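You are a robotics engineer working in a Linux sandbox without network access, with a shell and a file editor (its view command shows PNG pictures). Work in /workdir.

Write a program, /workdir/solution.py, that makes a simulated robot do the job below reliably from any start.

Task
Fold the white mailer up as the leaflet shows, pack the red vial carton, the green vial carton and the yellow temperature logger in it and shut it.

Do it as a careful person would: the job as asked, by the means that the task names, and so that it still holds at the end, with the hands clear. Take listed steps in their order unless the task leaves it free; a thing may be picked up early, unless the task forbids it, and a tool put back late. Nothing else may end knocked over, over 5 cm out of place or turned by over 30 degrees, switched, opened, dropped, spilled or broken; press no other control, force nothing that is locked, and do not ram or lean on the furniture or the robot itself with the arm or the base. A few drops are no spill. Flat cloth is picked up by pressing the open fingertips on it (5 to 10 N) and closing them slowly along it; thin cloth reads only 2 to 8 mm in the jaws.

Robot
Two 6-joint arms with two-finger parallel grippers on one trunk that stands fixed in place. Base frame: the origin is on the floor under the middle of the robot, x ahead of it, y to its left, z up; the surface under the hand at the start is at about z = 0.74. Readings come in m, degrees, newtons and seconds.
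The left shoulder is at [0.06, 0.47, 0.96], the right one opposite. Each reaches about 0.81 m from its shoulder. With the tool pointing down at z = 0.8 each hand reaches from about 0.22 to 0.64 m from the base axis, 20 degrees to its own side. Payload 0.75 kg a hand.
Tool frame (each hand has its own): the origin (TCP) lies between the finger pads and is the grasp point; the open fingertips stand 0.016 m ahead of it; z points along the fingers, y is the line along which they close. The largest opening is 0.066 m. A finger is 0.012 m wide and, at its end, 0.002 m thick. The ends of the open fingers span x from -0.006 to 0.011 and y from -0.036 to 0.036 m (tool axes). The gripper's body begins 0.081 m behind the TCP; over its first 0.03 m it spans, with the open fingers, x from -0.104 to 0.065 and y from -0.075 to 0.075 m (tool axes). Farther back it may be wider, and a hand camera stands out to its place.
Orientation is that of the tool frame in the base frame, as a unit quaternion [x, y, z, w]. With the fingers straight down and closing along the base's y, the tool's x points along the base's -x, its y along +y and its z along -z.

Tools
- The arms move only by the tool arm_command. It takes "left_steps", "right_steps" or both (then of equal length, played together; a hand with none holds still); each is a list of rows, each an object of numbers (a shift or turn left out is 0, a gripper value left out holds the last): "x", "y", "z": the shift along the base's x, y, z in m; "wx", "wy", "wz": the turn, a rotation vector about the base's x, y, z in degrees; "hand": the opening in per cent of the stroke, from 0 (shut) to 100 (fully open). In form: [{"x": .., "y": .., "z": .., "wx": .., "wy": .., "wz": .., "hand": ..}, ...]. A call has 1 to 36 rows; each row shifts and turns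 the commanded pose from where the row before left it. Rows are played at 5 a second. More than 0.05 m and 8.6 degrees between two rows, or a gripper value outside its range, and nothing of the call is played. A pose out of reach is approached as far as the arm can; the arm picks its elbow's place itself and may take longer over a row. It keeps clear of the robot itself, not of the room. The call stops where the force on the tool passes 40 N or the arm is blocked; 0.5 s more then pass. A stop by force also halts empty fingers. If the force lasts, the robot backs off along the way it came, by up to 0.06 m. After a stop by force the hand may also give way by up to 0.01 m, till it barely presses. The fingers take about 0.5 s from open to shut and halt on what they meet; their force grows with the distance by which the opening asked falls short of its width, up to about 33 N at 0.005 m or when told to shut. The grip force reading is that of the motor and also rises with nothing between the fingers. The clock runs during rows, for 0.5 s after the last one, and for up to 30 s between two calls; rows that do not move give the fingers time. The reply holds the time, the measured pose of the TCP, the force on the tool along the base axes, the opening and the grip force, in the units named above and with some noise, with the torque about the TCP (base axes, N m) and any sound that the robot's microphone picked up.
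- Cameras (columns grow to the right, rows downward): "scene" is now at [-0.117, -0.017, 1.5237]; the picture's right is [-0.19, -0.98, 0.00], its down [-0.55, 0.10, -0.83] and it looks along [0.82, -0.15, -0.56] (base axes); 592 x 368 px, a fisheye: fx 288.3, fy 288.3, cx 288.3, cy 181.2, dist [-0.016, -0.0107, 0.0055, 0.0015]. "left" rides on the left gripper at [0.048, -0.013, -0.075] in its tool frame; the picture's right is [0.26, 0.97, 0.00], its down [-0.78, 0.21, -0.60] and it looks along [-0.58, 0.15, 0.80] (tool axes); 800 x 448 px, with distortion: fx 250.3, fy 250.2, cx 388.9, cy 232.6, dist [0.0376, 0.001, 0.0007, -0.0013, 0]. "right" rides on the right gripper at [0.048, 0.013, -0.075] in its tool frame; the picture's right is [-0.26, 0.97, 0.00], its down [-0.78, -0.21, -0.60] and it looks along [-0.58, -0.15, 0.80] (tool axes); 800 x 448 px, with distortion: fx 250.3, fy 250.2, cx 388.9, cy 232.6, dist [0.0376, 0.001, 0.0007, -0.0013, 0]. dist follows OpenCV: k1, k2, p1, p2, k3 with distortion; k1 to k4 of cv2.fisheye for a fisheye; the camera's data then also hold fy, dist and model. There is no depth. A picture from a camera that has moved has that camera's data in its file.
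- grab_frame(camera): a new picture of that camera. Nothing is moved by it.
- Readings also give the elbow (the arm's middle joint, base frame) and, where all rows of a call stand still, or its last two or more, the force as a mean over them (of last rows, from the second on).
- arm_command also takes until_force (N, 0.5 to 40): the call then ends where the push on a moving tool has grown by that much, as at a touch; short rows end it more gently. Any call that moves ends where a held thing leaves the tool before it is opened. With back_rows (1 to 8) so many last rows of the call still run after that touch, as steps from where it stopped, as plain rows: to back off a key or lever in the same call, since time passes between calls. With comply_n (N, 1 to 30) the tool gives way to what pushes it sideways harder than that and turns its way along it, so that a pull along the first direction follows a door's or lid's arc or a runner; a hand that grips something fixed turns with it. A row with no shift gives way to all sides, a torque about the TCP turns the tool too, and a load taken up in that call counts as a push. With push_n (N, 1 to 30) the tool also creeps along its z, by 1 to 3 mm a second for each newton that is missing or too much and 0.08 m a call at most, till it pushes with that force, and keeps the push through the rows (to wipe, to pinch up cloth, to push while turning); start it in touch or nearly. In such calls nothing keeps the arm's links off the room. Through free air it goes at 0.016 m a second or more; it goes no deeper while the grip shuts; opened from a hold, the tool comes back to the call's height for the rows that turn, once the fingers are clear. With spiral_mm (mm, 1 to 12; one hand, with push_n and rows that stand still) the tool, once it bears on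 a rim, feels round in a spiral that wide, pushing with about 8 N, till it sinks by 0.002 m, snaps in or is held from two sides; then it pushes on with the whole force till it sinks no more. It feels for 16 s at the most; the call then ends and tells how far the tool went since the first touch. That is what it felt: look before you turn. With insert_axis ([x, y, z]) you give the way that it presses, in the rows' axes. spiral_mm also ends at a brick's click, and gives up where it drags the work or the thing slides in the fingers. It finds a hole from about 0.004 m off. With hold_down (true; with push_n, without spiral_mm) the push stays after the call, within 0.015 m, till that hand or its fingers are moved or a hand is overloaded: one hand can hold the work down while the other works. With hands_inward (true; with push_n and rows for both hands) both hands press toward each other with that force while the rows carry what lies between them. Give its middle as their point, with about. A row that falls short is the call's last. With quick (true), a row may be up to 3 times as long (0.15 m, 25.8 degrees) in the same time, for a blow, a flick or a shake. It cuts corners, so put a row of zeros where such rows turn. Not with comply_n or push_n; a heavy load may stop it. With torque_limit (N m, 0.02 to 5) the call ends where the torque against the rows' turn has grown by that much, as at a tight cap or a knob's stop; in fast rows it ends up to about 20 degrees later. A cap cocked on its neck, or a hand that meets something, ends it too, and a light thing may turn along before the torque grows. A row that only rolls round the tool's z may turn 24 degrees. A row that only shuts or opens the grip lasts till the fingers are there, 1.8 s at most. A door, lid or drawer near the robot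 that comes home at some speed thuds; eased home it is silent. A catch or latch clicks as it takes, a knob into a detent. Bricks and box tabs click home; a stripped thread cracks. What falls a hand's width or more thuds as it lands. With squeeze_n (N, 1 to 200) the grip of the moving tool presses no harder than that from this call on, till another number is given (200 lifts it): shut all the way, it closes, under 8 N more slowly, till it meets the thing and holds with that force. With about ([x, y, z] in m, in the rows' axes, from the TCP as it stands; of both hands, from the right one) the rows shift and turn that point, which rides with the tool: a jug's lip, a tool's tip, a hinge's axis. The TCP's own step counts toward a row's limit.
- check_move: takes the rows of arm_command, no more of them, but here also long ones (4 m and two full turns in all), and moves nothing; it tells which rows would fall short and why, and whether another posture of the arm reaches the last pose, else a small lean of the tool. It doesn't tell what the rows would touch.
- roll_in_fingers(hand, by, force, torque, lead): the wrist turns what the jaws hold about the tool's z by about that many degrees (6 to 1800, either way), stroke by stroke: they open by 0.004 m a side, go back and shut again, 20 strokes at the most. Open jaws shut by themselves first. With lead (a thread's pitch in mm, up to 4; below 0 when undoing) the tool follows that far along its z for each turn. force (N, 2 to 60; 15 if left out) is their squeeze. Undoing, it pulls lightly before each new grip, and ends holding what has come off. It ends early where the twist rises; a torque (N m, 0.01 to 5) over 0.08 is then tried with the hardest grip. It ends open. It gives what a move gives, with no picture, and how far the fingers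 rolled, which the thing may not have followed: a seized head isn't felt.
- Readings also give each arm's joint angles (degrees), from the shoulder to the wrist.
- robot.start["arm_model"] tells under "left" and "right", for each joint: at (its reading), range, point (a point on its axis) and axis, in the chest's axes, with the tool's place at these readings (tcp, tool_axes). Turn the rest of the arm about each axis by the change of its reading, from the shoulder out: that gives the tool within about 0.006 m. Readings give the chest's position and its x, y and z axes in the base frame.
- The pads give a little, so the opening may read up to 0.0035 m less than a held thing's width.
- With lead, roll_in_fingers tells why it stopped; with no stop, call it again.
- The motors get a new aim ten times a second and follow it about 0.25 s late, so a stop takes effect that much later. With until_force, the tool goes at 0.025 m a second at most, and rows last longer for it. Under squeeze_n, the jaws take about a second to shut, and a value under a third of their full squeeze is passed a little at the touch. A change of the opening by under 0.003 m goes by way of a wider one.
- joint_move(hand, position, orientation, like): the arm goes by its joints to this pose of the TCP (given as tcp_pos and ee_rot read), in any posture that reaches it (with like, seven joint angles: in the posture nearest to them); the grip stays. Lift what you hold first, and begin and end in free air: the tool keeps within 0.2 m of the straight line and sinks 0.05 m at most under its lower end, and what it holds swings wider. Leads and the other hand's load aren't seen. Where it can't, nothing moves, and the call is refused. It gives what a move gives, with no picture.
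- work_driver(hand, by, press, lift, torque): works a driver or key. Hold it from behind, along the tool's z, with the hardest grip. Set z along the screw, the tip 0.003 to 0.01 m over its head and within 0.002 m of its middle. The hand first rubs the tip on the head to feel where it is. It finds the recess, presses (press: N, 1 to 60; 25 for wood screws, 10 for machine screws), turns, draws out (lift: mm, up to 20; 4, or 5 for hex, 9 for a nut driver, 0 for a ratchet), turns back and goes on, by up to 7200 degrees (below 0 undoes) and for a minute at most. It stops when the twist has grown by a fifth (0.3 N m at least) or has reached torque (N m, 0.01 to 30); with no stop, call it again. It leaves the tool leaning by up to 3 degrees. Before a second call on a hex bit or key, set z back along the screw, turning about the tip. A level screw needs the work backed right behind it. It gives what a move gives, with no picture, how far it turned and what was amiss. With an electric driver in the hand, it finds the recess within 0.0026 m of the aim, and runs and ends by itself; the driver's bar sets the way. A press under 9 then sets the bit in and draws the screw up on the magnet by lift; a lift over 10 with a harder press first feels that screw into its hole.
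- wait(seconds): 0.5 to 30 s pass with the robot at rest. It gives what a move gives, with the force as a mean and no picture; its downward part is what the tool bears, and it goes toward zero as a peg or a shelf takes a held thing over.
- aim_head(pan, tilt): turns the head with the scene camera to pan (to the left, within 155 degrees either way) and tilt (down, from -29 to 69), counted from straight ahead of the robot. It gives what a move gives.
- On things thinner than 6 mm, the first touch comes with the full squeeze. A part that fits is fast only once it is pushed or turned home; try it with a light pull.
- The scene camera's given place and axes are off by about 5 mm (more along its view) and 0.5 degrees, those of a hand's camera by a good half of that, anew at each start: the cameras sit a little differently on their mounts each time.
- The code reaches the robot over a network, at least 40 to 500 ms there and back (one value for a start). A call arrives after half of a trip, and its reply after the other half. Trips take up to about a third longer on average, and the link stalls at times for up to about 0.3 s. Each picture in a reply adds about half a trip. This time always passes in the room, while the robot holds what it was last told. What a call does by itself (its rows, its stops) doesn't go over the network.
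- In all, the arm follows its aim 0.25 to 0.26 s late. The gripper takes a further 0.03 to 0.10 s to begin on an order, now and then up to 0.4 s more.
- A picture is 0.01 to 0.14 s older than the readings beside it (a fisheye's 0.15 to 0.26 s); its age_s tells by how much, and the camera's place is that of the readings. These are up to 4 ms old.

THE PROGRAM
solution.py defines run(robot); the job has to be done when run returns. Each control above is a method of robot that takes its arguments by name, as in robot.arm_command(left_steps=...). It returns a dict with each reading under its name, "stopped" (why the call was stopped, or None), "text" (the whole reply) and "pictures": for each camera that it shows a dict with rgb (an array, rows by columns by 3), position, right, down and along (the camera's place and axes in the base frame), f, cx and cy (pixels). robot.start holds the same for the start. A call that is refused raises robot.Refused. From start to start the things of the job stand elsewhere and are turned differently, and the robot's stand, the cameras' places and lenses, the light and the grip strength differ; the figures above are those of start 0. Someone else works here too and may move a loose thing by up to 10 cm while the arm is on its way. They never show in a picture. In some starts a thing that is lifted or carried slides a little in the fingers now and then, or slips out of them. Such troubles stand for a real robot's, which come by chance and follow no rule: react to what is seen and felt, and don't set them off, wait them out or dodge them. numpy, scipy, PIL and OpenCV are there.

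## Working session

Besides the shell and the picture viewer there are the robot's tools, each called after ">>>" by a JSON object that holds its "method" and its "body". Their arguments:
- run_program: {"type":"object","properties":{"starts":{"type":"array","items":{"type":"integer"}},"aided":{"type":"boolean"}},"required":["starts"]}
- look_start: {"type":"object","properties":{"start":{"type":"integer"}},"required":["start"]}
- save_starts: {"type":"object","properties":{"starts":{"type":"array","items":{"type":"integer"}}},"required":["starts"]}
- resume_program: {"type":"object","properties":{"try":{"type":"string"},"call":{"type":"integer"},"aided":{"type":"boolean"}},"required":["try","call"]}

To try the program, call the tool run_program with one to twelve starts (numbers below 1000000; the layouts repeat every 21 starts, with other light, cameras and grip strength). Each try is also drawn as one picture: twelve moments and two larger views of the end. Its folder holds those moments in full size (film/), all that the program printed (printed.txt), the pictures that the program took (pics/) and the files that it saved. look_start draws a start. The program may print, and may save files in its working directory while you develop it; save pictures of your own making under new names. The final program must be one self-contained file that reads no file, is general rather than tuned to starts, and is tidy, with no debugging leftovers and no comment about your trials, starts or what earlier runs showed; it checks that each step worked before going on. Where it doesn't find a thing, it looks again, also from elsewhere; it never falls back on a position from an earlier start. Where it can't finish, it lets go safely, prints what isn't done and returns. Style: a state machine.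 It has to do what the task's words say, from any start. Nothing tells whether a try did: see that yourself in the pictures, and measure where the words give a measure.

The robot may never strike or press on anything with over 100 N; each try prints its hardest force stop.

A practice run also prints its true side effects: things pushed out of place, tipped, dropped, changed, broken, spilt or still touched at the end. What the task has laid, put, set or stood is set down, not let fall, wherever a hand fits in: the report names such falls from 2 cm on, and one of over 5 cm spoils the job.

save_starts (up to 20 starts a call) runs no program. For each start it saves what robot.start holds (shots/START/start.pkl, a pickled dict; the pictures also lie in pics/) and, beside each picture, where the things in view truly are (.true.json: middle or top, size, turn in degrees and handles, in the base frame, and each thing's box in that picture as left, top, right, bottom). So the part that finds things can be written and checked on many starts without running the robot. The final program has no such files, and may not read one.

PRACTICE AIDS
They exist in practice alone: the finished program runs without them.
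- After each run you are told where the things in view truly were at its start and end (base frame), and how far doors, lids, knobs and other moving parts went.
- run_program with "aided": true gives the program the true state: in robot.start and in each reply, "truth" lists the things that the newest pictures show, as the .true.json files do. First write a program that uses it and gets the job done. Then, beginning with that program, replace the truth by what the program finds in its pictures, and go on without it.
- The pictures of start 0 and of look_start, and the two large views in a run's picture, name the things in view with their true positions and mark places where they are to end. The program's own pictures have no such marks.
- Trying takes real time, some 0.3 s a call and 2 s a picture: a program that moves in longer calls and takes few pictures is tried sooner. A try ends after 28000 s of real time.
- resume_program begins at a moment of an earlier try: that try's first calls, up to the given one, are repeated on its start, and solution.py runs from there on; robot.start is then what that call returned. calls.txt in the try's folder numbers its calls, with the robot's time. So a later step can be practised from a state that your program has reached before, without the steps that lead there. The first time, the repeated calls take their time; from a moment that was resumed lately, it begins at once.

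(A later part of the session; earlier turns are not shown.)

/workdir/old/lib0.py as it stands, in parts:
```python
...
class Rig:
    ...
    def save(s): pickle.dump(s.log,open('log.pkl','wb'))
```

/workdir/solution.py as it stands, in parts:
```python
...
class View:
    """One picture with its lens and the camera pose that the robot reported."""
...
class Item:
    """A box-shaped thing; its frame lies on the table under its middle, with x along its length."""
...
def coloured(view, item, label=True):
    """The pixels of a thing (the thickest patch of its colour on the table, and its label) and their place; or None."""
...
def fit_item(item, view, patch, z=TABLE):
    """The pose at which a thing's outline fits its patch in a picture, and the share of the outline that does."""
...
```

```bash
cd /workdir; grep -n "did not get hold" -B14 -A8 solution.py; grep -n "^def lid_back" -A45 solution.py;  grep -n "^def bend_lid" -A45 solution.py; grep -n "^def set_sides" -A36 solution.py; grep -n "^def fold_side" -A50 solution.py; grep -n "^def " solution.py | sed -n '60,140p' | cut -d'(' -f1 | tr '\n' ' '
```

```text
1418-
1419-
1420-def ear_grip(box, wall, s, degrees):
1421-    """Fingertips on an ear, next to its crease, with the wall at an angle."""
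1422-    panel, along = folded(wall, {wall: degrees}), unit((0, -s * 0.72, -0.69))
1423-    normal = unit(cross(panel[:3, 0], along))
1424-    p = apply(panel, mm(FACING[wall] * 103, s * 90, 1.5)) + 0.009 * cross(panel[:3, 0], normal)
1425-    return box @ aim(p, along, normal)
1426-
1427-
1428-def pinch(rig, hand, what):
1429-    """Shuts the jaws on card."""
1430-    rig.grip({hand: 0})
1431-    if not 0.001 < hand.width < 0.006:
1432:        raise Trouble(f'the {hand.side} hand did not get hold of the {what}')
1433-
1434-
1435-def pinch_ear(rig, wall, hand):
1436-    """Shuts the jaws on a wall's ear; while the wall lies flat, one finger first slips under the raised ear."""
1437-    s, f = hand.sign, FACING[wall]
1438-
1439-    def under(v, z, width=STROKE, u=88):
1440-        p = mm(f * u, s * v, z) + width / 2 * unit((0, -s * 0.69, 0.72))
2208:def lid_back(rig):
2209-    """Gets the lid out of the way of the hands."""
2210-    hand, helper = rig.left, rig.right
2211-    bring(rig, 0.357, WORK_Y, -6)
2212-    if rig.angles['lid'] > -33:
2213-        hold(rig, helper, (-40, hand.sign * 30), (0.15, hand.sign * 0.1, -1), (1, 0, 0), 0, 14)
2214-        confirm(rig, hand)
2215-        bend_lid_back(rig, hand)
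2216-        let_go(rig, helper, mm(-10, 0, 90))
2217-        inspect(rig, 'lid')
2218-    expect(rig, 'lid', -65, -33)
2219-
2220-
2221-def fold_ears(rig, hand):
2222-    """Folds the two ears on a hand's side, which also stands their walls up true."""
2223-    ears = {wall: f'{hand.side} {wall} ear' for wall in ('front', 'back')}
2224-    due = lambda wall: rig.angles[ears[wall]] < 80 or (rig.angles[wall] < 85.5 and not rig.locked)
2225-    if any(map(due, ears)):
2226-        bring(rig, 0.39, WORK_Y, -3, 2 if hand is rig.right and rig.box[0, 3] > 0.379 else 0.8)
2227-        clear_table(rig)
2228-        take_hold(rig, rig.other(hand), 25 if hand is rig.left else 38, 0.051)
2229-    for wall, ear in ears.items():
2230-        if due(wall):
2231-            fold_ear(rig, wall, hand)
2232-            inspect(rig, ear)
2233-        expect(rig, ear, 80, 110)
2234-
2235-
2236-def raise_flap(rig, hand, flap):
2237-    """Gets a side flap off the table, till its outer wall stands up by itself."""
2238-    lies_flat = lambda: apply(folded(flap[2], rig.angles), mm(0, hand.sign * 224, 0))[2] < 0.016
2239-    for _ in range(5):
2240-        if lies_flat():
2241-            rub_side(rig, hand)
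2242-            locate(rig, hand, loose=flap)
2243-    if lies_flat():
2244-        raise Trouble(f'the {hand.side} side flap does not come off the table')
2245-    if rig.angles[flap[0]] < 24:
2246-        lift_side(rig, hand)
2247-        locate(rig, hand, loose=flap)
2248-        expect(rig, flap[0], 20, 70)
2249-
2250-
2251-def lock_side(rig, hand):
2252-    """Rolls a side wall over its ears, till its tabs click into the floor."""
2253-    flap = [f'{hand.side} {name}' for name in ('outer', 'top', 'inner')]
1492:def bend_lid_back(rig, hand):
1493-    """Bends the upright lid back, out of the way, by one of its wings."""
1494-    def grip(lid):
1495-        panel, along = folded('lid', {'back': 94, 'lid': lid}), unit((0, -hand.sign * 0.9, -0.43))
1496-        normal = unit(cross(panel[:3, 0], along))
1497-        p = apply(panel, mm(170, hand.sign * 82, 1.5)) + 0.008 * cross(panel[:3, 0], normal)
1498-        return rig.box @ aim(p, along, normal)
1499-
1500-    arc, back = [grip(lid) for lid in np.linspace(rig.angles['lid'], -100, 21)], shift(0, 0, -0.085)
1501-    rig.travel(hand, [arc[0] @ back] + arc + [grip(-50) @ back], 0.04)
1502-    rig.move({hand: arc[0]}, speed=0.06, settle=1)
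1503-    pinch(rig, hand, 'wing')
1504-    rig.move({hand: arc[1:]}, speed=0.05)
1505-    rig.move({hand: [grip(lid) for lid in range(-95, -49, 5)]}, speed=0.06)
1506-    rig.grip({hand: 0.04})
1507-    rig.move({hand: grip(-50) @ back})
1508-    rig.angles.update({'back': 89, 'lid': -45, hand.side + ' wing': 8})
1509-
1510-
1511-# ---------------------------------------------------------------- ears and wings
1512-# One finger stays outside the parent panel while the other goes round the crease and lays the flap flat on it.
1513-
1514-def wrap_key(panel, s, u, along, v, inner, outer, force=0, tilt=0):
1515-    """A key for jaws that reach along a panel from its side, their pads so far inside and outside of it."""
1516-    f = np.sign(u)
1517-    tip = pose(mm(u, s * v, 1.5 + (inner + outer) / 2), (-f * along, -s, 0), UP, camera=(-f, 0, 0))
1518-    tip = panel @ turn((1, 0, 0), s * tilt, mm(u, s * v, 1.5 + inner)) @ tip
1519-    return tip, (inner - outer) / 1000, -s * force * panel[:3, 1]
1520-
1521-
1522-# distance from the crease of the wall, then v, inner pad, outer pad and push
1523-EAR = [(110, 190, -52, -52), (50, 160, -52, -52), (28, 112, -52, -52), (28, 124, -20, -20), (28, 126, 12, -12),
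1524-       (28, 111, 34, -12), (28, 88, 40, -10, 3), (28, 74, 38, -8, 6), (28, 67, 29, -6, 6), (28, 68, 14, -5, 2),
1525-       (28, 70, 0, 0), (28, 70, 0, 0), (28, 73, 26, 0), (25, 80, 40, 2), (25, 82, 43, 4), (25, 100, 40, 0),
1526-       (90, 160, 37, -10)]
1527-# v, inner pad, outer pad, push and tilt: the tilted finger's back drives the wing inward, or the lid would give way
1528-WING = [(180, -30, -30), (150, -20, -20), (121, -14, -14, 0, 10), (117, 24, -14, 0, 20), (109, 34, -16, 0, 25),
1529-        (97, 41, -16, 0, 25), (80, 42, -16, 3, 14), (66, 40, -14, 6, 4), (57, 30, -10, 6), (56, 14, -6, 2), (58, 0, 0),
1530-        (58, 0, 0), (62, 26, 0), (72, 44, -2), (78, 50, -2), (100, 50, -4), (160, 45, -12)]
1531-
1532-
1533-def wrap(rig, hand, keys):
1534-    """Comes in, folds the flap over and leaves."""
1535-    rig.travel(hand, [key[0] for key in keys], 0)
1536-    rig.stroke(hand, keys[1:3], speed=0.08)
1537-    rig.stroke(hand, keys[3:12])
2277:def set_sides(rig):
2278-    """Presses both side walls home, on the way to where the lid is worked."""
2279-    bring(rig, *PACKING, 0)
2280-
2281-
2282-def crease_lid(rig, hand):
2283-    """Creases the tuck flap, unless that is done, and the wing on a hand's side."""
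2284-    wing = hand.side + ' wing'
2285-    if rig.angles['tuck'] < 45 or rig.angles[wing] < 84:
2286-        bring(rig, *PACKING, 2)
2287-        release(rig)
2288-        rig.holder = rig.other(hand)
2289-        if any(item.packed for item in rig.items):
2290-            hold_ridge(rig, rig.holder)
2291-        else:
2292-            hold(rig, rig.holder, (-10, rig.holder.sign * 5), (0, hand.sign * 0.25, -1), (1, 0, 0), 0.022, 12)
2293-        confirm(rig, hand)
2294-    if rig.angles['tuck'] < 45:
2295-        lid = rig.angles['lid']
2296-        lead_tuck(rig, hand, 244, (lid, 125), (lid, 58))      # no farther: the flap's spring is to hold the lid shut
2297-        inspect(rig, 'tuck', 'lid')
2298-        expect(rig, 'tuck', 45, 80)
2299-    if rig.angles[wing] < 84:
2300-        fold_wing(rig, hand)
2301-        inspect(rig, wing, 'lid')
2302-        expect(rig, wing, 84, 115)
2303-
2304-
2305-def lies_at(rig, item, scene):
2306-    """Where a thing lies across the floor (mm), if it is in its place: a carton on each side, the logger between."""
2307-    v = place_across(rig, item, scene) if item.packed else None
2308-    return v if v is not None and abs(v - 1.3 * item.place) < 24 else None
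2309-
2310-
2311-def pack(rig, count):
2312-    """Lays the first so many things in the mailer."""
2313-    release(rig)
1304:def let_go 1311:def stand_inside 1320:def leave_inside 1327:def on_ridge 1333:def sliding_hold 1344:def slide 1392:def rub_ear 1404:def rub_side 1416:def hold_wall 1420:def ear_grip 1428:def pinch 1435:def pinch_ear 1458:def lay_wall_over 1467:def press_wall 1492:def bend_lid_back 1514:def wrap_key 1533:def wrap 1541:def fold_ear 1547:def fold_wing 1553:def lead_tuck 1573:def side_key 1579:def roll_key 1598:def locked_angles 1603:def side_keys 1608:def lift_side 1618:def tilt_holder 1625:def roll_side 1648:def straddle_side 1655:def draw_tabs_in 1679:def hold_ridge 1687:def leave_ridge 1693:def back_up 1705:def lid_key 1727:def lid_keys 1731:def catch_tuck 1743:def off_lid 1748:def seat_lid 1757:def press_lid 1779:def grip_on 1785:def off_thing 1790:def has_room 1795:def room_among 1801:def route_of 1829:def descend 1841:def approach 1856:def check_load 1863:def set_free 1872:def take_along 1892:def carry 1901:def put_back 1910:def make_room 1925:def low_grips 1945:def draw_route 1959:def drag_route 1967:def draw_out 1989:def locate 1999:def inspect 2007:def confirm 2015:def expect 2021:def seek 2034:def make_ready 2045:def release 2053:def take_hold 2062:def bring 2080:def in_the_way 2086:def way_in 2093:def room_to_pack 2099:def set_aside 2115:def hand_for 2119:def clear_table 2131:def find_mailer 2142:def survey 2178:def raise_wall 2208:def lid_back 2221:def fold_ears 2236:def raise_flap 2251:def lock_side 2277:def set_sides 2282:def crease_lid 2305:def lies_at 2311:def pack 
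```

```bash
cd /workdir; sed -n '1989,2020p;2178,2207p;2251,2276p' solution.py; sed -n '1648,1702p' solution.py; grep -n "^def recover" -A60 solution.py
```

```text
def locate(rig, *hands, loose=()):
    """Finds the mailer's pose and angles anew, from the head and from these hands."""
    views = [rig.look(hand) for hand in (None, *hands)]
    for item in rig.items:
        if not item.packed:
            notice(rig, item, views[0])
    track(rig, views, loose)
    return views[0]


def inspect(rig, *loose):
    """Looks the mailer over with all cameras but that of a hand which holds it."""
    free = [hand for hand in rig.hands.values() if hand is not rig.holder]
    for hand in free:
        rig.watch(hand)
    return locate(rig, *free, loose=loose)


def confirm(rig, *hands):
    """Makes sure that the mailer is still about where the hands were sent."""
    before = rig.box
    locate(rig, *hands)
    if gap(before, rig.box)[0] > 0.015 or gap(before, rig.box)[1] > 8:
        raise Trouble('the mailer has moved')


def expect(rig, name, low, high):
    """Checks the angle of a crease, as last seen."""
    if not low <= rig.angles[name] <= high:
        raise Trouble(f'the {name} panel stands at {rig.angles[name]:.0f} degrees')


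def raise_wall(rig, wall):
    """Creases the back or the front wall, so that it stands up by itself."""
    hand, helper = rig.left, rig.right
    ear = f'{hand.side} {wall} ear'
    if wall == 'back':
        bring(rig, min(0.33, rig.board - 0.288), WORK_Y, -10)
    else:
        bring(rig, 0.357, WORK_Y, -6, 2)
    clear_table(rig)
    if rig.angles[wall] < 84:
        if rig.angles[wall] < 30:
            hold_wall(rig, wall, helper)
            confirm(rig, hand)
            for _ in range(3):
                if rig.angles[ear] < 16:
                    rub_ear(rig, wall, hand)
                    rig.angles[ear] = 20
                    locate(rig, hand, loose=[ear])
            expect(rig, ear, 14, 60)
        pinch_ear(rig, wall, hand)
        if rig.angles[wall] < 30:
            let_go(rig, helper, mm(0, helper.sign * 60, 40))
        lay_wall_over(rig, wall, hand, helper)
        locate(rig, helper, loose=[wall])
        expect(rig, wall, 130, 170)
        press_wall(rig, wall, helper, hand)
        inspect(rig, wall)
    expect(rig, wall, 84, 110)


def lock_side(rig, hand):
    """Rolls a side wall over its ears, till its tabs click into the floor."""
    flap = [f'{hand.side} {name}' for name in ('outer', 'top', 'inner')]
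    if hand.side in rig.locked:
        return
    if rig.angles[flap[0]] < 20:
        fold_ears(rig, hand)
        bring(rig, 0.388, WORK_Y, -3, 2.5)
        clear_table(rig)
    take_hold(rig, rig.other(hand), 38, 0.04)
    if rig.angles[flap[0]] < 24:
        raise_flap(rig, hand, flap)
    if rig.angles[flap[0]] < 80:
        rig.heard = ''
        roll_side(rig, hand)
    else:
        straddle_side(rig, hand)
    home = draw_tabs_in(rig, hand)
    inspect(rig, *flap)
    if not home:
        raise Trouble(f'the tabs of the {hand.side} wall did not go in')
    expect(rig, flap[0], 84, 96)
    rig.locked.append(hand.side)
    rig.angles.update(locked_angles(hand.side), front=90, back=90)


def straddle_side(rig, hand):
    """Comes down over a side wall that stands with its inner wall rolled in, till both are between the fingers."""
    keys = [side_key(rig.box, hand.sign, *key) for key in STRADDLE + SQUEEZE[1:]]
    rig.travel(hand, [key[0] for key in keys], keys[0][1])
    rig.stroke(hand, keys[1:len(STRADDLE) + 1])


def draw_tabs_in(rig, hand):
    """Squeezes the inner wall to the outer one and presses it down. Tells whether its tabs went into the floor."""
    squeeze, holder = side_keys(rig, hand)[3], rig.holder
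    rig.follow(holder, [(holder.aimed, holder.push + 9 * UP)])      # the floor kicks as the tabs scrape over it
    for first in (2, 1):
        rig.stroke(hand, squeeze[first:])
        rig.grip({hand: 0})
        rig.grip({hand: 0}, squeeze_n=12)
        for z, force in ((15, 5), (13, 8), (12, 10)):
            rig.follow(hand, [(side_key(rig.box, hand.sign, 92, z, -4, 0)[0], -force * UP)] * 2)
            if 'click' in rig.heard:
                break
        tight = 0.006 < hand.width < 0.0105
        rig.move({hand: shift(0, 0, 0.004) @ hand.tip})
        rig.grip({hand: 0.024}, squeeze_n=200)
        if 'click' in rig.heard:
            break
    rig.move({hand: side_key(rig.box, hand.sign, 102, 100, 0, 24)[0]})
    rig.angles.update(locked_angles(hand.side))
    return tight or 'click' in rig.heard


# ---------------------------------------------------------------- shutting the lid

def hold_ridge(rig, hand):
    """Presses on the top of a side wall, where the fingers also stop the lid's wing."""
    at = lambda z: on_ridge(rig, rig.box, hand.sign, z)
    rig.travel(hand, [at(30) @ shift(0, 0, -0.05), at(30), at(5)], 0.025)
    rig.move({hand: [at(20), at(6)]}, speed=0.08, settle=2)
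    rig.move({hand: at(4)}, speed=0.004, push={hand: -8 * UP})


def leave_ridge(rig, hand):
    rig.move({hand: hand.aimed})
    rig.move({hand: shift(0, 0, 0.003) @ hand.aimed})
    rig.move({hand: frame(rig.box[:3, :3] @ mm(-5, hand.sign * 60, 20)) @ hand.aimed})


def back_up(rig, hand):
    """Lays the back of a finger against the back wall, as a stop."""
    for slant in (0.45, 0.38, 0.3):
        along = (-slant, -hand.sign * 0.75, -0.48)
        at = lambda u, z: rig.box @ pose(mm(u, hand.sign * 24, z), along, cross(along, UP), -UP)
        if hand.can_follow([at(85, 80), at(68, 42), at(58, 42)]):
            break
    rig.travel(hand, [at(85, 80), at(68, 42), at(58, 42)], 0)
    rig.move({hand: at(68, 42)}, speed=0.08, settle=2)
    rig.move({hand: at(60, 42)}, speed=0.02)
2408:def recover(rig):
2409-    """Lets go, and finds out anew how everything stands."""
2410-    back_off(rig)
2411-    if rig.box is not None:
2412-        inspect(rig, *free_creases(rig))
2413-        rig.locked = [side for side in rig.locked if rig.angles[side + ' outer'] > 80]
2414-
2415-
2416-def give_up(rig, undone):
2417-    """Lets go as far as the arms will move, and tells what is left of the job."""
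2418-    with suppress(Trouble, rig.robot.Refused):
2419-        back_off(rig)
2420-    print('not done:', ', '.join(undone))
2421-
2422-
2423-# ---------------------------------------------------------------- the state machine
2424-
2425-RETRIES = 4
2426-UNREADABLE = ValueError, IndexError, cv2.error      # what a fit raises on a picture that shows too little
2427-
2428-
2429-def states(rig):
2430-    """The states of the job with their actions, in the leaflet's order."""
2431-    return {'survey': survey,
2432-            'back wall': partial(raise_wall, wall='back'),
2433-            'lid back': lid_back,
2434-            'front wall': partial(raise_wall, wall='front'),
2435-            'left ears': partial(fold_ears, hand=rig.left),
2436-            'right ears': partial(fold_ears, hand=rig.right),
2437-            'right side': partial(lock_side, hand=rig.right),
2438-            'left side': partial(lock_side, hand=rig.left),
2439-            'set sides': set_sides,
2440-            'right wing': partial(crease_lid, hand=rig.right),
2441-            'left wing': partial(crease_lid, hand=rig.left),
2442-            'red carton': partial(pack, count=1),
2443-            'green carton': partial(pack, count=2),
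2444-            'logger': partial(pack, count=3),
2445-            'shut': shut}
2446-
2447-
2448-def run(robot):
2449-    """A state that has worked leads to the next; one that has failed leads through 'recover' back to itself."""
2450-    rig = Rig(robot)
2451-    actions = states(rig)
2452-    undone, actions['recover'] = list(actions), recover
2453-    state, failures = undone[0], 0
2454-    while state not in ('done', 'give up'):
2455-        try:
2456-            actions[state](rig)
2457-        except (Trouble, robot.Refused, *UNREADABLE) as trouble:
2458-            print(f'{state}: {trouble}')
2459-            failures += 1
2460-            state = 'recover' if failures <= RETRIES else 'give up'
2461-        else:
2462-            if state != 'recover':
2463-                undone, failures = undone[1:], 0
2464-            state = undone[0] if undone else 'done'
2465-    if undone:
2466-        give_up(rig, undone)
```

```bash
cd /workdir; cat > t/red163.py <<'E'
import sys, json, glob, importlib.util, numpy as np, cv2
from PIL import Image
spec=importlib.util.spec_from_file_location('s',sys.argv[1]); S=importlib.util.module_from_spec(spec); spec.loader.exec_module(S)
def load(f):
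    d=json.load(open(f[:-4]+'.json')); d['rgb']=np.array(Image.open(f).convert('RGB')); return S.View(d)
red=S.Item('red vial carton', (64, 32, 32), -40, 0, 15, 0.36)
outs=[]
for n in ('088','091','117','145'):
    v=load(f'runs/133_start163/pics/{n}_left.png')
    p=S.coloured(v,red)
    print(n, p and (len(p[0]),p[1].round(3)))
    im=v.rgb.copy()
    if p:
        T,q=S.fit_item(red,v,p); print(T[:3,3].round(3), np.degrees(np.arctan2(T[1,0],T[0,0])).round(), q)
        im[p[0][:,1].astype(int),p[0][:,0].astype(int)]=(0,255,0)
    outs.append(np.hstack([v.rgb[55:225,330:470],im[55:225,330:470]]))
cv2.imwrite('v/b.png',cv2.resize(np.hstack(outs[:2]),None,fx=2,fy=2,interpolation=0)[...,::-1])
E
python3 t/red163.py solution.py
```

```text
088 (913, array([0.254, 0.248, 0.76 ]))
[0.244 0.255 0.74 ] -96.0 0.4166666666666667
091 (959, array([0.253, 0.249, 0.76 ]))
[0.243 0.255 0.74 ] -95.0 0.5
117 (1267, array([0.251, 0.252, 0.76 ]))
[0.24  0.253 0.74 ] -91.0 0.7916666666666666
145 (1322, array([0.252, 0.252, 0.76 ]))
[0.241 0.254 0.74 ] -91.0 0.7916666666666666
```

View /workdir/v/b.png

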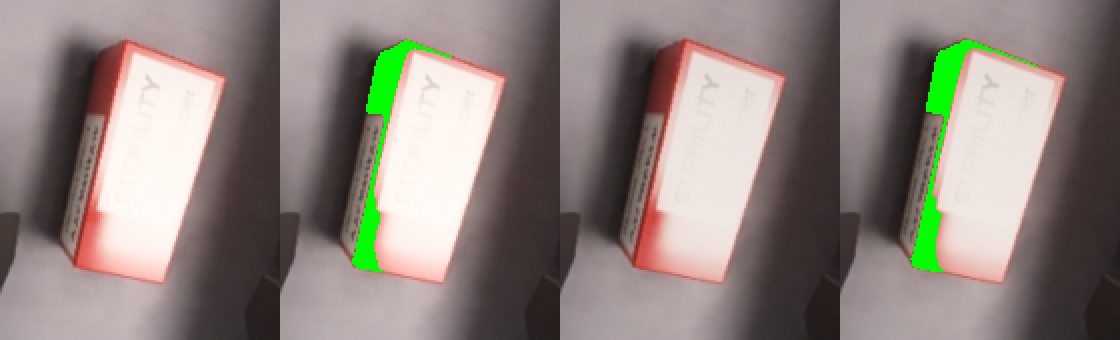

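```bash
cd /workdir; ls runs/133_start167/pics/*.png | sed 's/.*\///; s/.png//' | tr '\n' ' ' | cut -c700-; echo; ls runs/133_start167/film;  echo; ls runs/133_start170/pics/*.png | sed 's/.*\///; s/.png//' | tail -75 | tr '\n' ' '; echo; cat runs/133_start170/pics/000_left.json | head -c 600; echo; grep -n "grab" runs/133_start170/calls.txt | tail -75 | cut -d: -f2 | awk '{printf "%s@%s ", $1,$2}'; echo; grep grab runs/133_start167/calls.txt | tail -62 | awk '{printf "%s@%s ", $1,$2}'; sed -n 1060,1141p solution.py
```

```text
eft 426_right 442_scene 443_left 444_right 457_scene 458_left 480_scene 481_left 482_right 495_scene 496_left 

00_0s.png
01_38s.png
02_65s.png
03_102s.png
04_148s.png
05_209s.png
06_278s.png
07_355s.png
08_409s.png
09_471s.png
10_516s.png
11_589s.png

496_right 500_right 520_scene 521_left 522_right 532_scene 533_right 541_scene 542_right 547_scene 548_right 565_scene 566_right 573_scene 574_left 575_right 585_scene 586_left 593_scene 594_left 602_scene 603_left 610_scene 611_left 627_scene 628_left 639_scene 640_left 641_right 651_scene 652_left 666_scene 667_left 678_scene 679_left 680_right 690_scene 691_left 705_scene 706_left 717_scene 718_left 719_right 728_scene 729_left 743_scene 744_left 755_scene 756_left 757_right 767_scene 768_left 782_scene 783_left 790_scene 791_left 792_right 797_scene 798_left 799_right 816_scene 817_left 818_right 821_scene 822_left 823_right 826_scene 827_left 828_right 831_scene 832_left 833_right 836_scene 837_left 838_right 
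{"position": [0.3189, 0.1883, 1.0508], "right": [-0.2566, 0.9664, 0.0113], "down": [0.7809, 0.2004, 0.5917], "along": [0.5696, 0.1606, -0.8061], "f": 250.3, "cx": 388.9, "cy": 232.6, "fy": 250.2, "dist": [0.0376, 0.001, 0.0007, -0.0013, 0], "model": "radial", "age_s": 0.024}
457@709.5 461@716.3 480@746.2 481@746.8 482@747.4 492@762.1 493@762.7 501@774.8 502@775.4 507@787.8 508@788.4 525@817.1 526@817.6 533@828.4 534@829.0 535@829.6 545@844.1 546@844.7 553@856.2 554@856.7 562@868.7 563@869.3 570@883.7 571@884.3 587@911.9 588@912.5 599@928.4 600@928.9 601@929.5 611@953.5 612@954.0 626@977.2 627@977.7 638@994.0 639@994.5 640@995.1 650@1028.1 651@1028.7 665@1051.5 666@1052.1 677@1068.4 678@1069.0 679@1069.6 688@1104.2 689@1104.7 703@1127.4 704@1127.9 715@1143.7 716@1144.2 717@1144.8 727@1176.9 728@1177.5 742@1200.2 743@1200.8 750@1211.8 751@1212.3 752@1212.9 757@1226.7 758@1227.3 759@1227.8 776@1257.7 777@1258.2 778@1258.8 781@1276.6 782@1277.1 783@1277.7 786@1306.5 787@1307.1 788@1307.6 791@1335.4 792@1335.9 793@1336.5 796@1360.2 797@1360.7 798@1361.3 
71@85.3 72@85.5 73@85.6 87@102.1 88@102.2 89@102.4 92@106.1 112@131.1 113@131.2 114@131.4 118@137.0 139@162.9 140@163.0 141@163.2 144@167.0 146@169.9 166@196.5 167@196.7 168@196.8 180@209.1 181@209.3 198@229.1 199@229.2 223@263.4 224@263.5 241@289.9 242@290.1 243@290.2 250@301.5 251@301.6 252@301.8 268@321.3 269@321.4 270@321.6 283@335.7 284@335.9 305@366.6 306@366.7 307@366.9 321@387.2 322@387.4 343@418.3 344@418.4 345@418.6 358@437.8 359@438.0 381@471.2 382@471.4 383@471.6 388@482.3 389@482.4 390@482.6 406@501.0 407@501.4 408@501.6 421@515.9 422@516.0 443@548.1 444@548.3 445@548.4 458@569.0 459@569.2     score = sum(sight.score(box @ places @ inv(box), step / 0.002, 1 + len(sight.px) // 150) for sight in sights)
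    return box @ places[np.argmax(score - 2 * ((guesses / (far, far, swing)) ** 2).sum(1))]


def search_angle(sights, box, angles, name):
    """The angles with the best one for a crease; for a side flap also with the best of the shapes that it takes."""
    def merit(proposal):
        poses = lay_all(sights, box, proposal)
        low = min(apply(T, GRIDS[panel])[:, 2].min() for T, panel in zip(poses, PANELS))
        change = max(abs(proposal[crease] - angles[crease]) for crease in CREASES)
        return sum(sight.score(span=2) for sight in sights) - 2 * min(1, change / 30) - 50 * (low < TABLE - 0.006)

    side, kind = name.split()[0], name.split()[-1]
    shapes = [{side + ' top': top, side + ' inner': inner} for top, inner in CURLS if kind == 'outer'
              if abs(top + inner - angles[side + ' top'] - angles[side + ' inner']) > 12]
    swing = np.arange(SWING[kind][0], SWING[kind][1] + 1, 4.0)
    return max([angles] + [{**angles, **shape, name: angle} for shape in [{}] + shapes for angle in swing], key=merit)


def refine(sights, box, angles, loose, free):
    """Lays the model's edges on the pictures' by least squares over pose, angles and small errors of the cameras."""
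    size = 3 + len(CREASES)
    play = np.radians([10 if name in loose else 2.5 if name in free else 0.01 for name in CREASES])
    sigma = np.r_[0.01, 0.01, 0.1, play, np.concatenate([sight.sigma for sight in sights])]
    x, start, first = np.zeros(len(sigma)), box, angles
    for reach in (5, 4, 3, 2, 2):
        poses = lay_all(sights, box, angles)
        axes = np.array([T[:3, :3] @ PANELS[name][2] for T, name in zip(poses[1:], CREASES)])
        hinges = np.array([apply(T, PANELS[name][1]) for T, name in zip(poses[1:], CREASES)])
        rows, wanted, weights = [], [], []
        for i, sight in enumerate(sights):
            view, P = sight.view, sight.points
            G = np.stack([((view.project(P + d) - sight.px) * sight.normal).sum(1) / 1e-4 for d in np.eye(3) * 1e-4], 1)
            J = np.zeros((len(P), len(x)))
            J[:, :2], J[:, 2] = G[:, :2], np.cross(P - box[:3, 3], G)[:, 2]
            J[:, 3:size] = (np.cross(P[:, None] - hinges, G[:, None]) * axes).sum(2) * CARRIED[sight.panel]
            J[:, size + 7 * i:size + 7 * i + 7] = np.c_[-G, -np.cross(P - view.pose[:3, 3], G), sight.free]
            offset, weight = sight.offsets(reach)
            offset -= sight.free * x[size + 7 * i + 6]      # blur makes light card look a little larger
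            rows.append(J)
            wanted.append(offset)
            weights.append(weight)
        J, wanted, weights, change = np.vstack(rows), np.concatenate(wanted), np.concatenate(weights), 0 * x
        for scale in (reach, reach / 2, reach / 3, reach / 3):
            w = 0.5 * weights / (1 + ((wanted - J @ change) / scale) ** 2) ** 2
            info = J.T @ (J * w[:, None]) + np.diag(sigma ** -2.0)
            change = np.linalg.solve(info, J.T @ (w * wanted) - x / sigma ** 2)
        x = x + change
        box = on_table(*(start[:2, 3] + x[:2]), yaw_of(start) + np.degrees(x[2]))
        angles = {name: first[name] + turned for name, turned in zip(CREASES, np.degrees(x[3:size]))}
        for sight, d in zip(sights, x[size:].reshape(-1, 7)):
            sight.view.pose = nudged(sight.told, d[:6])
    return box, angles


def agreement(sights, box, angles):
    """The share of the mailer's outline that the pictures show where the model has it."""
    lay_all(sights, box, angles)
    found = np.concatenate([(s.contrast(s.px, s.normal, s.free, 1.5 * s.blur) > 0.5)[s.free] for s in sights])
    return found.sum() / (len(found) + 10)


def track(rig, views, loose):
    """Updates the mailer's pose and angles from pictures; the loose creases may have turned by any amount."""
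    for wide in (0, 0.12, 0.25):
        sights = [Sight(rig, view) for view in views]
        box, angles = rig.box, dict(rig.angles)
        if wide:
            box = search_pose(sights[:1], box, angles, wide, 0.005 + wide / 40, 40, 5)
        box = search_pose(sights, box, angles, 0.016, 0.004, 12, 2)
        for name in loose:
            angles = search_angle(sights, box, angles, name)
        box, angles = refine(sights, box, angles, loose, free_creases(rig))
        share = agreement(sights, box, angles)
        for sight in sights:
            sight.view.pose = sight.told
        if share > (0.55 if wide else 0.7):
            rig.box, rig.angles = box, angles
            return
        loose = [*loose, *free_creases(rig)]
    raise Trouble('the mailer is not where and how it should be')
```

```bash
cd /workdir; cat > tools/sheet.py <<'E'
import sys
from PIL import Image, ImageDraw
run=sys.argv[1]; names=sys.argv[2:]
W,H=500,280
im=Image.new('RGB',(W*3,H*((len(names)+2)//3)))
for i,n in enumerate(names):
    a=Image.open(f'runs/{run}/pics/{n}.png').convert('RGB')
    if 'scene' in n: a=a.crop((175,95,425,235+35)).resize((400,H),Image.LANCZOS)
    else: a=a.resize((W,H),Image.LANCZOS)
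    ImageDraw.Draw(a).text((5,5),n,fill='yellow'); im.paste(a,(W*(i%3),H*(i//3)))
im.save('v/b.png')
E
ls runs/133_start167/pics/*.png | sed 's/.*\///; s/.png//' | tr '\n' ' ' | cut -c330-700; python3 tools/sheet.py 133_start170 639_scene 640_left 641_right 755_scene 756_left 757_right 790_scene 791_left 792_right 797_scene 798_left 799_right; sed -n 740,778p runs/133_start170/calls.txt | awk '{printf "%s@%s:%s ", $1,$2,substr($4,1,4)}'
```

```text
3_left 164_right 167_right 169_right 192_scene 193_left 194_right 207_scene 208_left 226_scene 227_left 253_scene 254_right 272_scene 273_left 274_right 281_scene 282_left 283_right 300_scene 301_left 302_right 315_scene 316_left 338_scene 339_left 340_right 355_scene 356_left 378_scene 379_left 380_right 393_scene 394_left 417_scene 418_left 419_right 424_scene 425_le
740@1198.4:join 741@1199.9:arm_ 742@1200.2:grab 743@1200.8:grab 744@1202.8:arm_ 745@1204.2:arm_ 746@1205.2:arm_ 747@1207.5:arm_ 748@1209.6:join 749@1211.5:arm_ 750@1211.8:grab 751@1212.3:grab 752@1212.9:grab 753@1219.2:arm_ 754@1222.8:join 755@1224.4:arm_ 756@1226.4:join 757@1226.7:grab 758@1227.3:grab 759@1227.8:grab 760@1233.4:arm_ 761@1234.7:arm_ 762@1235.7:arm_ 763@1236.8:arm_ 764@1237.8:arm_ 765@1238.9:arm_ 766@1240.5:arm_ 767@1242.9:arm_ 768@1244.2:arm_ 769@1245.8:arm_ 770@1247.3:join 771@1250.7:join 772@1251.9:join 773@1253.3:arm_ 774@1255.2:join 775@1257.3:arm_ 776@1257.7:grab 777@1258.2:grab 778@1258.8:grab 
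```

View /workdir/v/b.png

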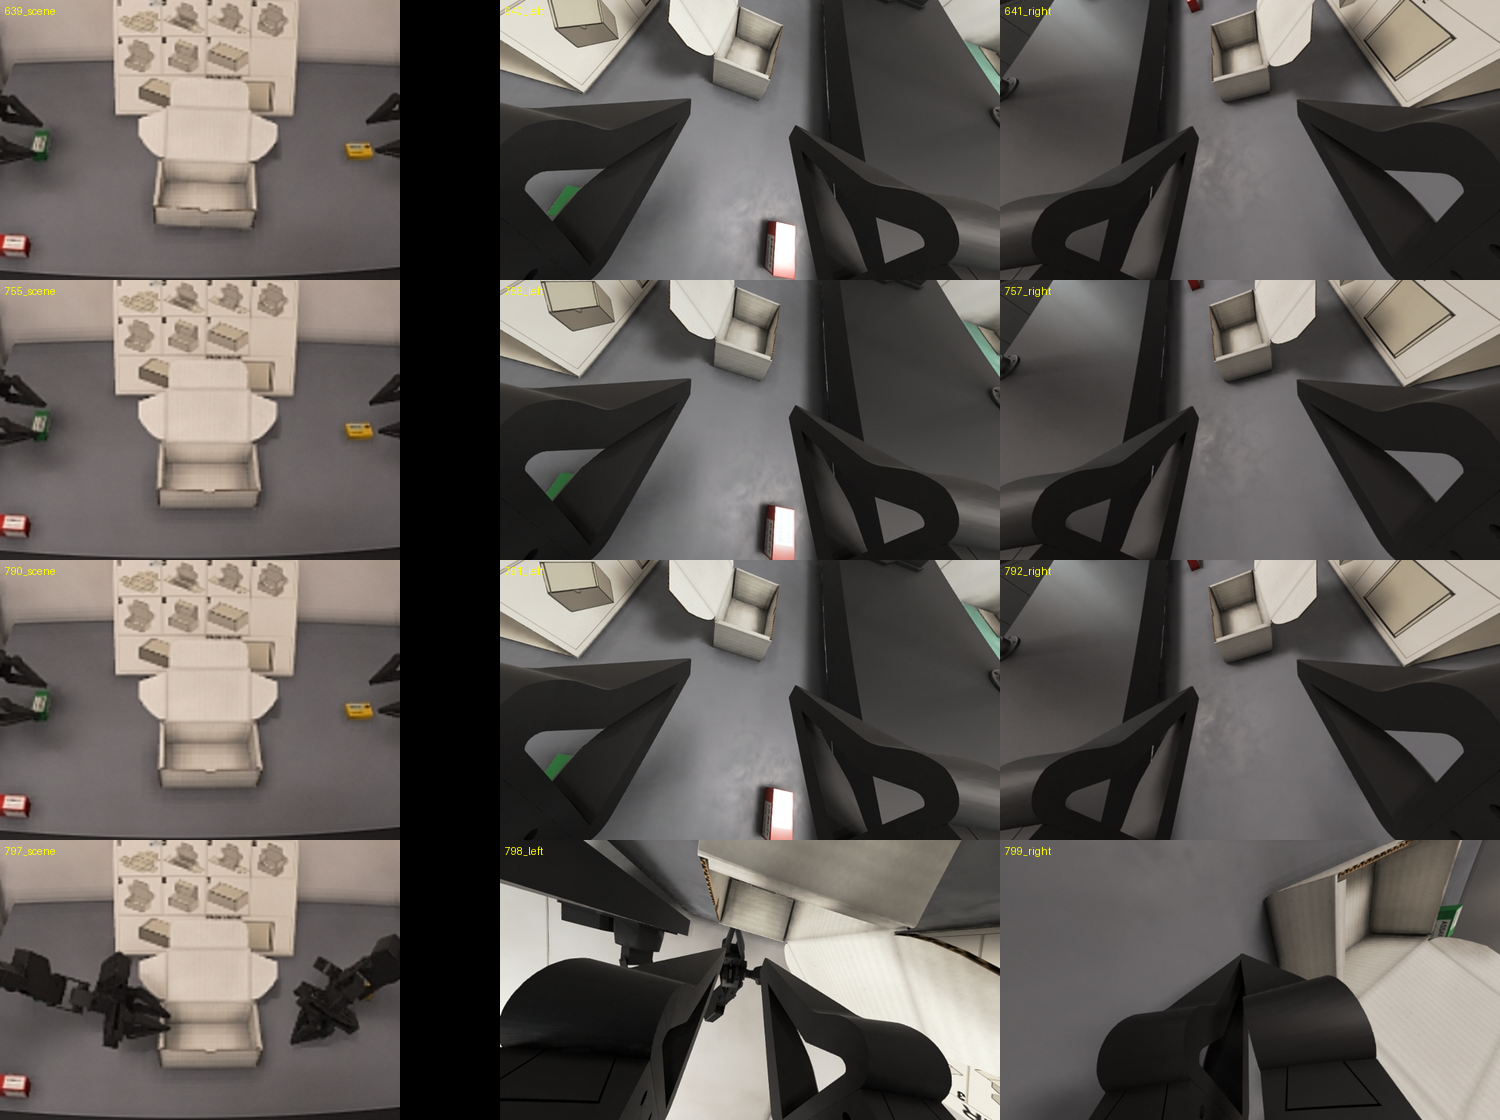

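```bash
cd /workdir; python3 tools/sheet.py 133_start167 272_scene 273_left 274_right 300_scene 301_left 302_right 315_scene 316_left 253_scene 338_scene 339_left 340_right; sed -n 284,305p runs/133_start167/calls.txt | awk '{printf "%s@%s:%s ", $1,$2,substr($4,1,4)}'; sed -n 1458,1490p solution.py; grep -n "^SWING" -A3 solution.py; grep -h "bend_lid_back" runs/125_start13[0-4]/trace.txt | head -20 | cut -c1-260
```

```text
284@335.9:grab 285@337.3:arm_ 286@340.2:join 287@341.3:join 288@343.5:arm_ 289@344.5:arm_ 290@345.8:arm_ 291@346.6:join 292@347.5:join 293@348.6:arm_ 294@350.4:arm_ 295@351.4:arm_ 296@352.6:arm_ 297@354.6:arm_ 298@355.6:arm_ 299@357.0:join 300@359.7:join 301@361.5:arm_ 302@362.9:join 303@365.1:join 304@366.5:arm_ 305@366.6:grab def lay_wall_over(rig, wall, hand, helper):
    """Turns a wall over toward the floor by its pinched ear, while the helper holds a side flap."""
    hold(rig, helper, (FACING[wall] * -10, helper.sign * 150), (-0.3, hand.sign * 0.55, -0.78))
    rig.follow(hand, [(ear_grip(rig.box, wall, hand.sign, a), -UP * np.interp(a, (60, 120, 170), (0, 4, 12)))
                      for a in range(6, 151, 6) if a > rig.angles[wall]])
    rig.angles.update({wall: 147, f'{hand.side} {wall} ear': -38, f'{helper.side} {wall} ear': -27})
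    let_go(rig, helper, mm(0, helper.sign * 20, 90))


def press_wall(rig, wall, hand, holder):
    """Takes over a wall that the holder has laid over, presses it toward the floor and lets it rise."""
    s, f = hand.sign, FACING[wall]

    def on(degrees, off=0):
        p = apply(folded(wall, {wall: degrees}), mm(f * 108, s * 15, -off))
        return rig.box @ pose(p, (-0.3 * (wall == 'back'), -s * 0.15, -1), (0, 1, 0), (-f, 0, 0))

    away = frame(rig.box[:3, :3] @ mm(f * 45, 0, 20)) @ on(100)
    rig.travel(hand, [shift(0, 0, 0.06) @ on(142), on(142), on(165), on(100), away], 0.02)
    rig.move({hand: on(142, 5)}, speed=0.06)
    rig.follow(hand, [(on(144), -4 * UP), (on(148), -10 * UP)])
    rig.move({holder: holder.tip})
    rig.grip({holder: 0.02})
    rig.move({holder: holder.aimed @ shift(0, 0, -0.1)})
    for a, force in ((153, 14), (157, 17), (160, 19)):
        if np.linalg.norm(hand.force) < 26:
            rig.follow(hand, [(on(a), -force * UP)] * 2)
    rig.follow(hand, [(on(a), -max(0, a - 135) / 3 * UP) for a in range(155, 99, -8)])
    rig.move({hand: away}, speed=0.06)
    if wall == 'back':
        rig.move({hand: frame(rig.box[:3, :3] @ mm(10, s * 170, 30)) @ away})
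    rig.angles.update({wall: 95, f'left {wall} ear': -38, f'right {wall} ear': -38})

941:SWING = {'front': (0, 172), 'back': (0, 172), 'lid': (-100, 96), 'tuck': (-20, 128), 'ear': (-60, 120),
942-         'outer': (0, 100), 'top': (-12, 100), 'inner': (-12, 112), 'wing': (-40, 120)}
943-CURLS = ((6, 6), (56, 22), (56, 52), (80, 100))       # a side flap's outer creases: straight, half rolled, locked
944-
258 bend_lid_back/travel L 43,169,306 off 72,-118,107 F -11,3,-1 w40.0
259 bend_lid_back/travel L 47,168,152 off 4,-2,-154 F 2,0,4 w40.0 R -39,29,6 off 1,0,1 F 5,9,13 w0.2
260 lid_back/bend_lid_back L 46,91,114 off -1,1,-3 F -7,6,5 w40.0
261 bend_lid_back/settle L 50,89,117 off 3,-1,-0 F 6,-2,-5 w40.0
263 lid_back/bend_lid_back L 107,92,64 off 5,3,2 F -6,6,6 w2.0 back=86 lid=-90 Lwing=24
264 lid_back/bend_lid_back L 90,91,101 off 4,2,-2 F 11,-2,-0 w2.0 lid=-46 Lwing=18
265 bend_lid_back/grip L 85,90,98 off -1,0,-5 F 9,-4,-5 w40.0 Lwing=3
266 lid_back/bend_lid_back L 85,168,133 off -1,1,-7 F 10,-5,-6 w40.0
216 bend_lid_back/travel L 43,167,311 off 80,-121,111 F -11,5,-3 w39.9 R -42,31,6 off -2,1,1 F 4,4,17 w0.0
217 bend_lid_back/travel L 47,168,153 off 4,1,-158 F 4,-1,3 w39.9
218 lid_back/bend_lid_back L 46,90,114 off -2,0,-4 F -9,7,5 w39.9
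219 bend_lid_back/settle L 49,90,116 off 2,-0,-1 F -4,1,-4 w39.9
221 lid_back/bend_lid_back L 107,92,66 off 4,3,3 F -9,6,8 w2.0 R -42,30,6 off -2,1,1 F 1,-0,17 w0.0 back=88 lid=-93 Lwing=24
222 lid_back/bend_lid_back L 90,91,102 off 4,2,-1 F 14,-5,0 w2.0 lid=-46 Lwing=18
223 bend_lid_back/grip L 87,90,101 off 1,-0,-2 F 8,-4,-5 w40.1 Lwing=5
224 lid_back/bend_lid_back L 86,167,134 off 0,1,-6 F 11,-6,-6 w40.1
295 bend_lid_back/travel L 48,168,309 off 85,-119,109 F -12,5,-2 w39.6 R -42,29,6 off -2,0,1 F 5,8,12 w0.0
296 bend_lid_back/travel L 47,167,153 off -1,-1,-156 F 3,-0,4 w39.6
297 lid_back/bend_lid_back L 47,91,113 off -1,1,-4 F -10,8,4 w39.6 [white 351,-40,1,-97,0]
298 bend_lid_back/settle L 48,88,116 off 0,-2,-1 F -3,2,-3 w39.6 R -42,29,6 off -3,0,1 F 5,7,13 w0.0
```

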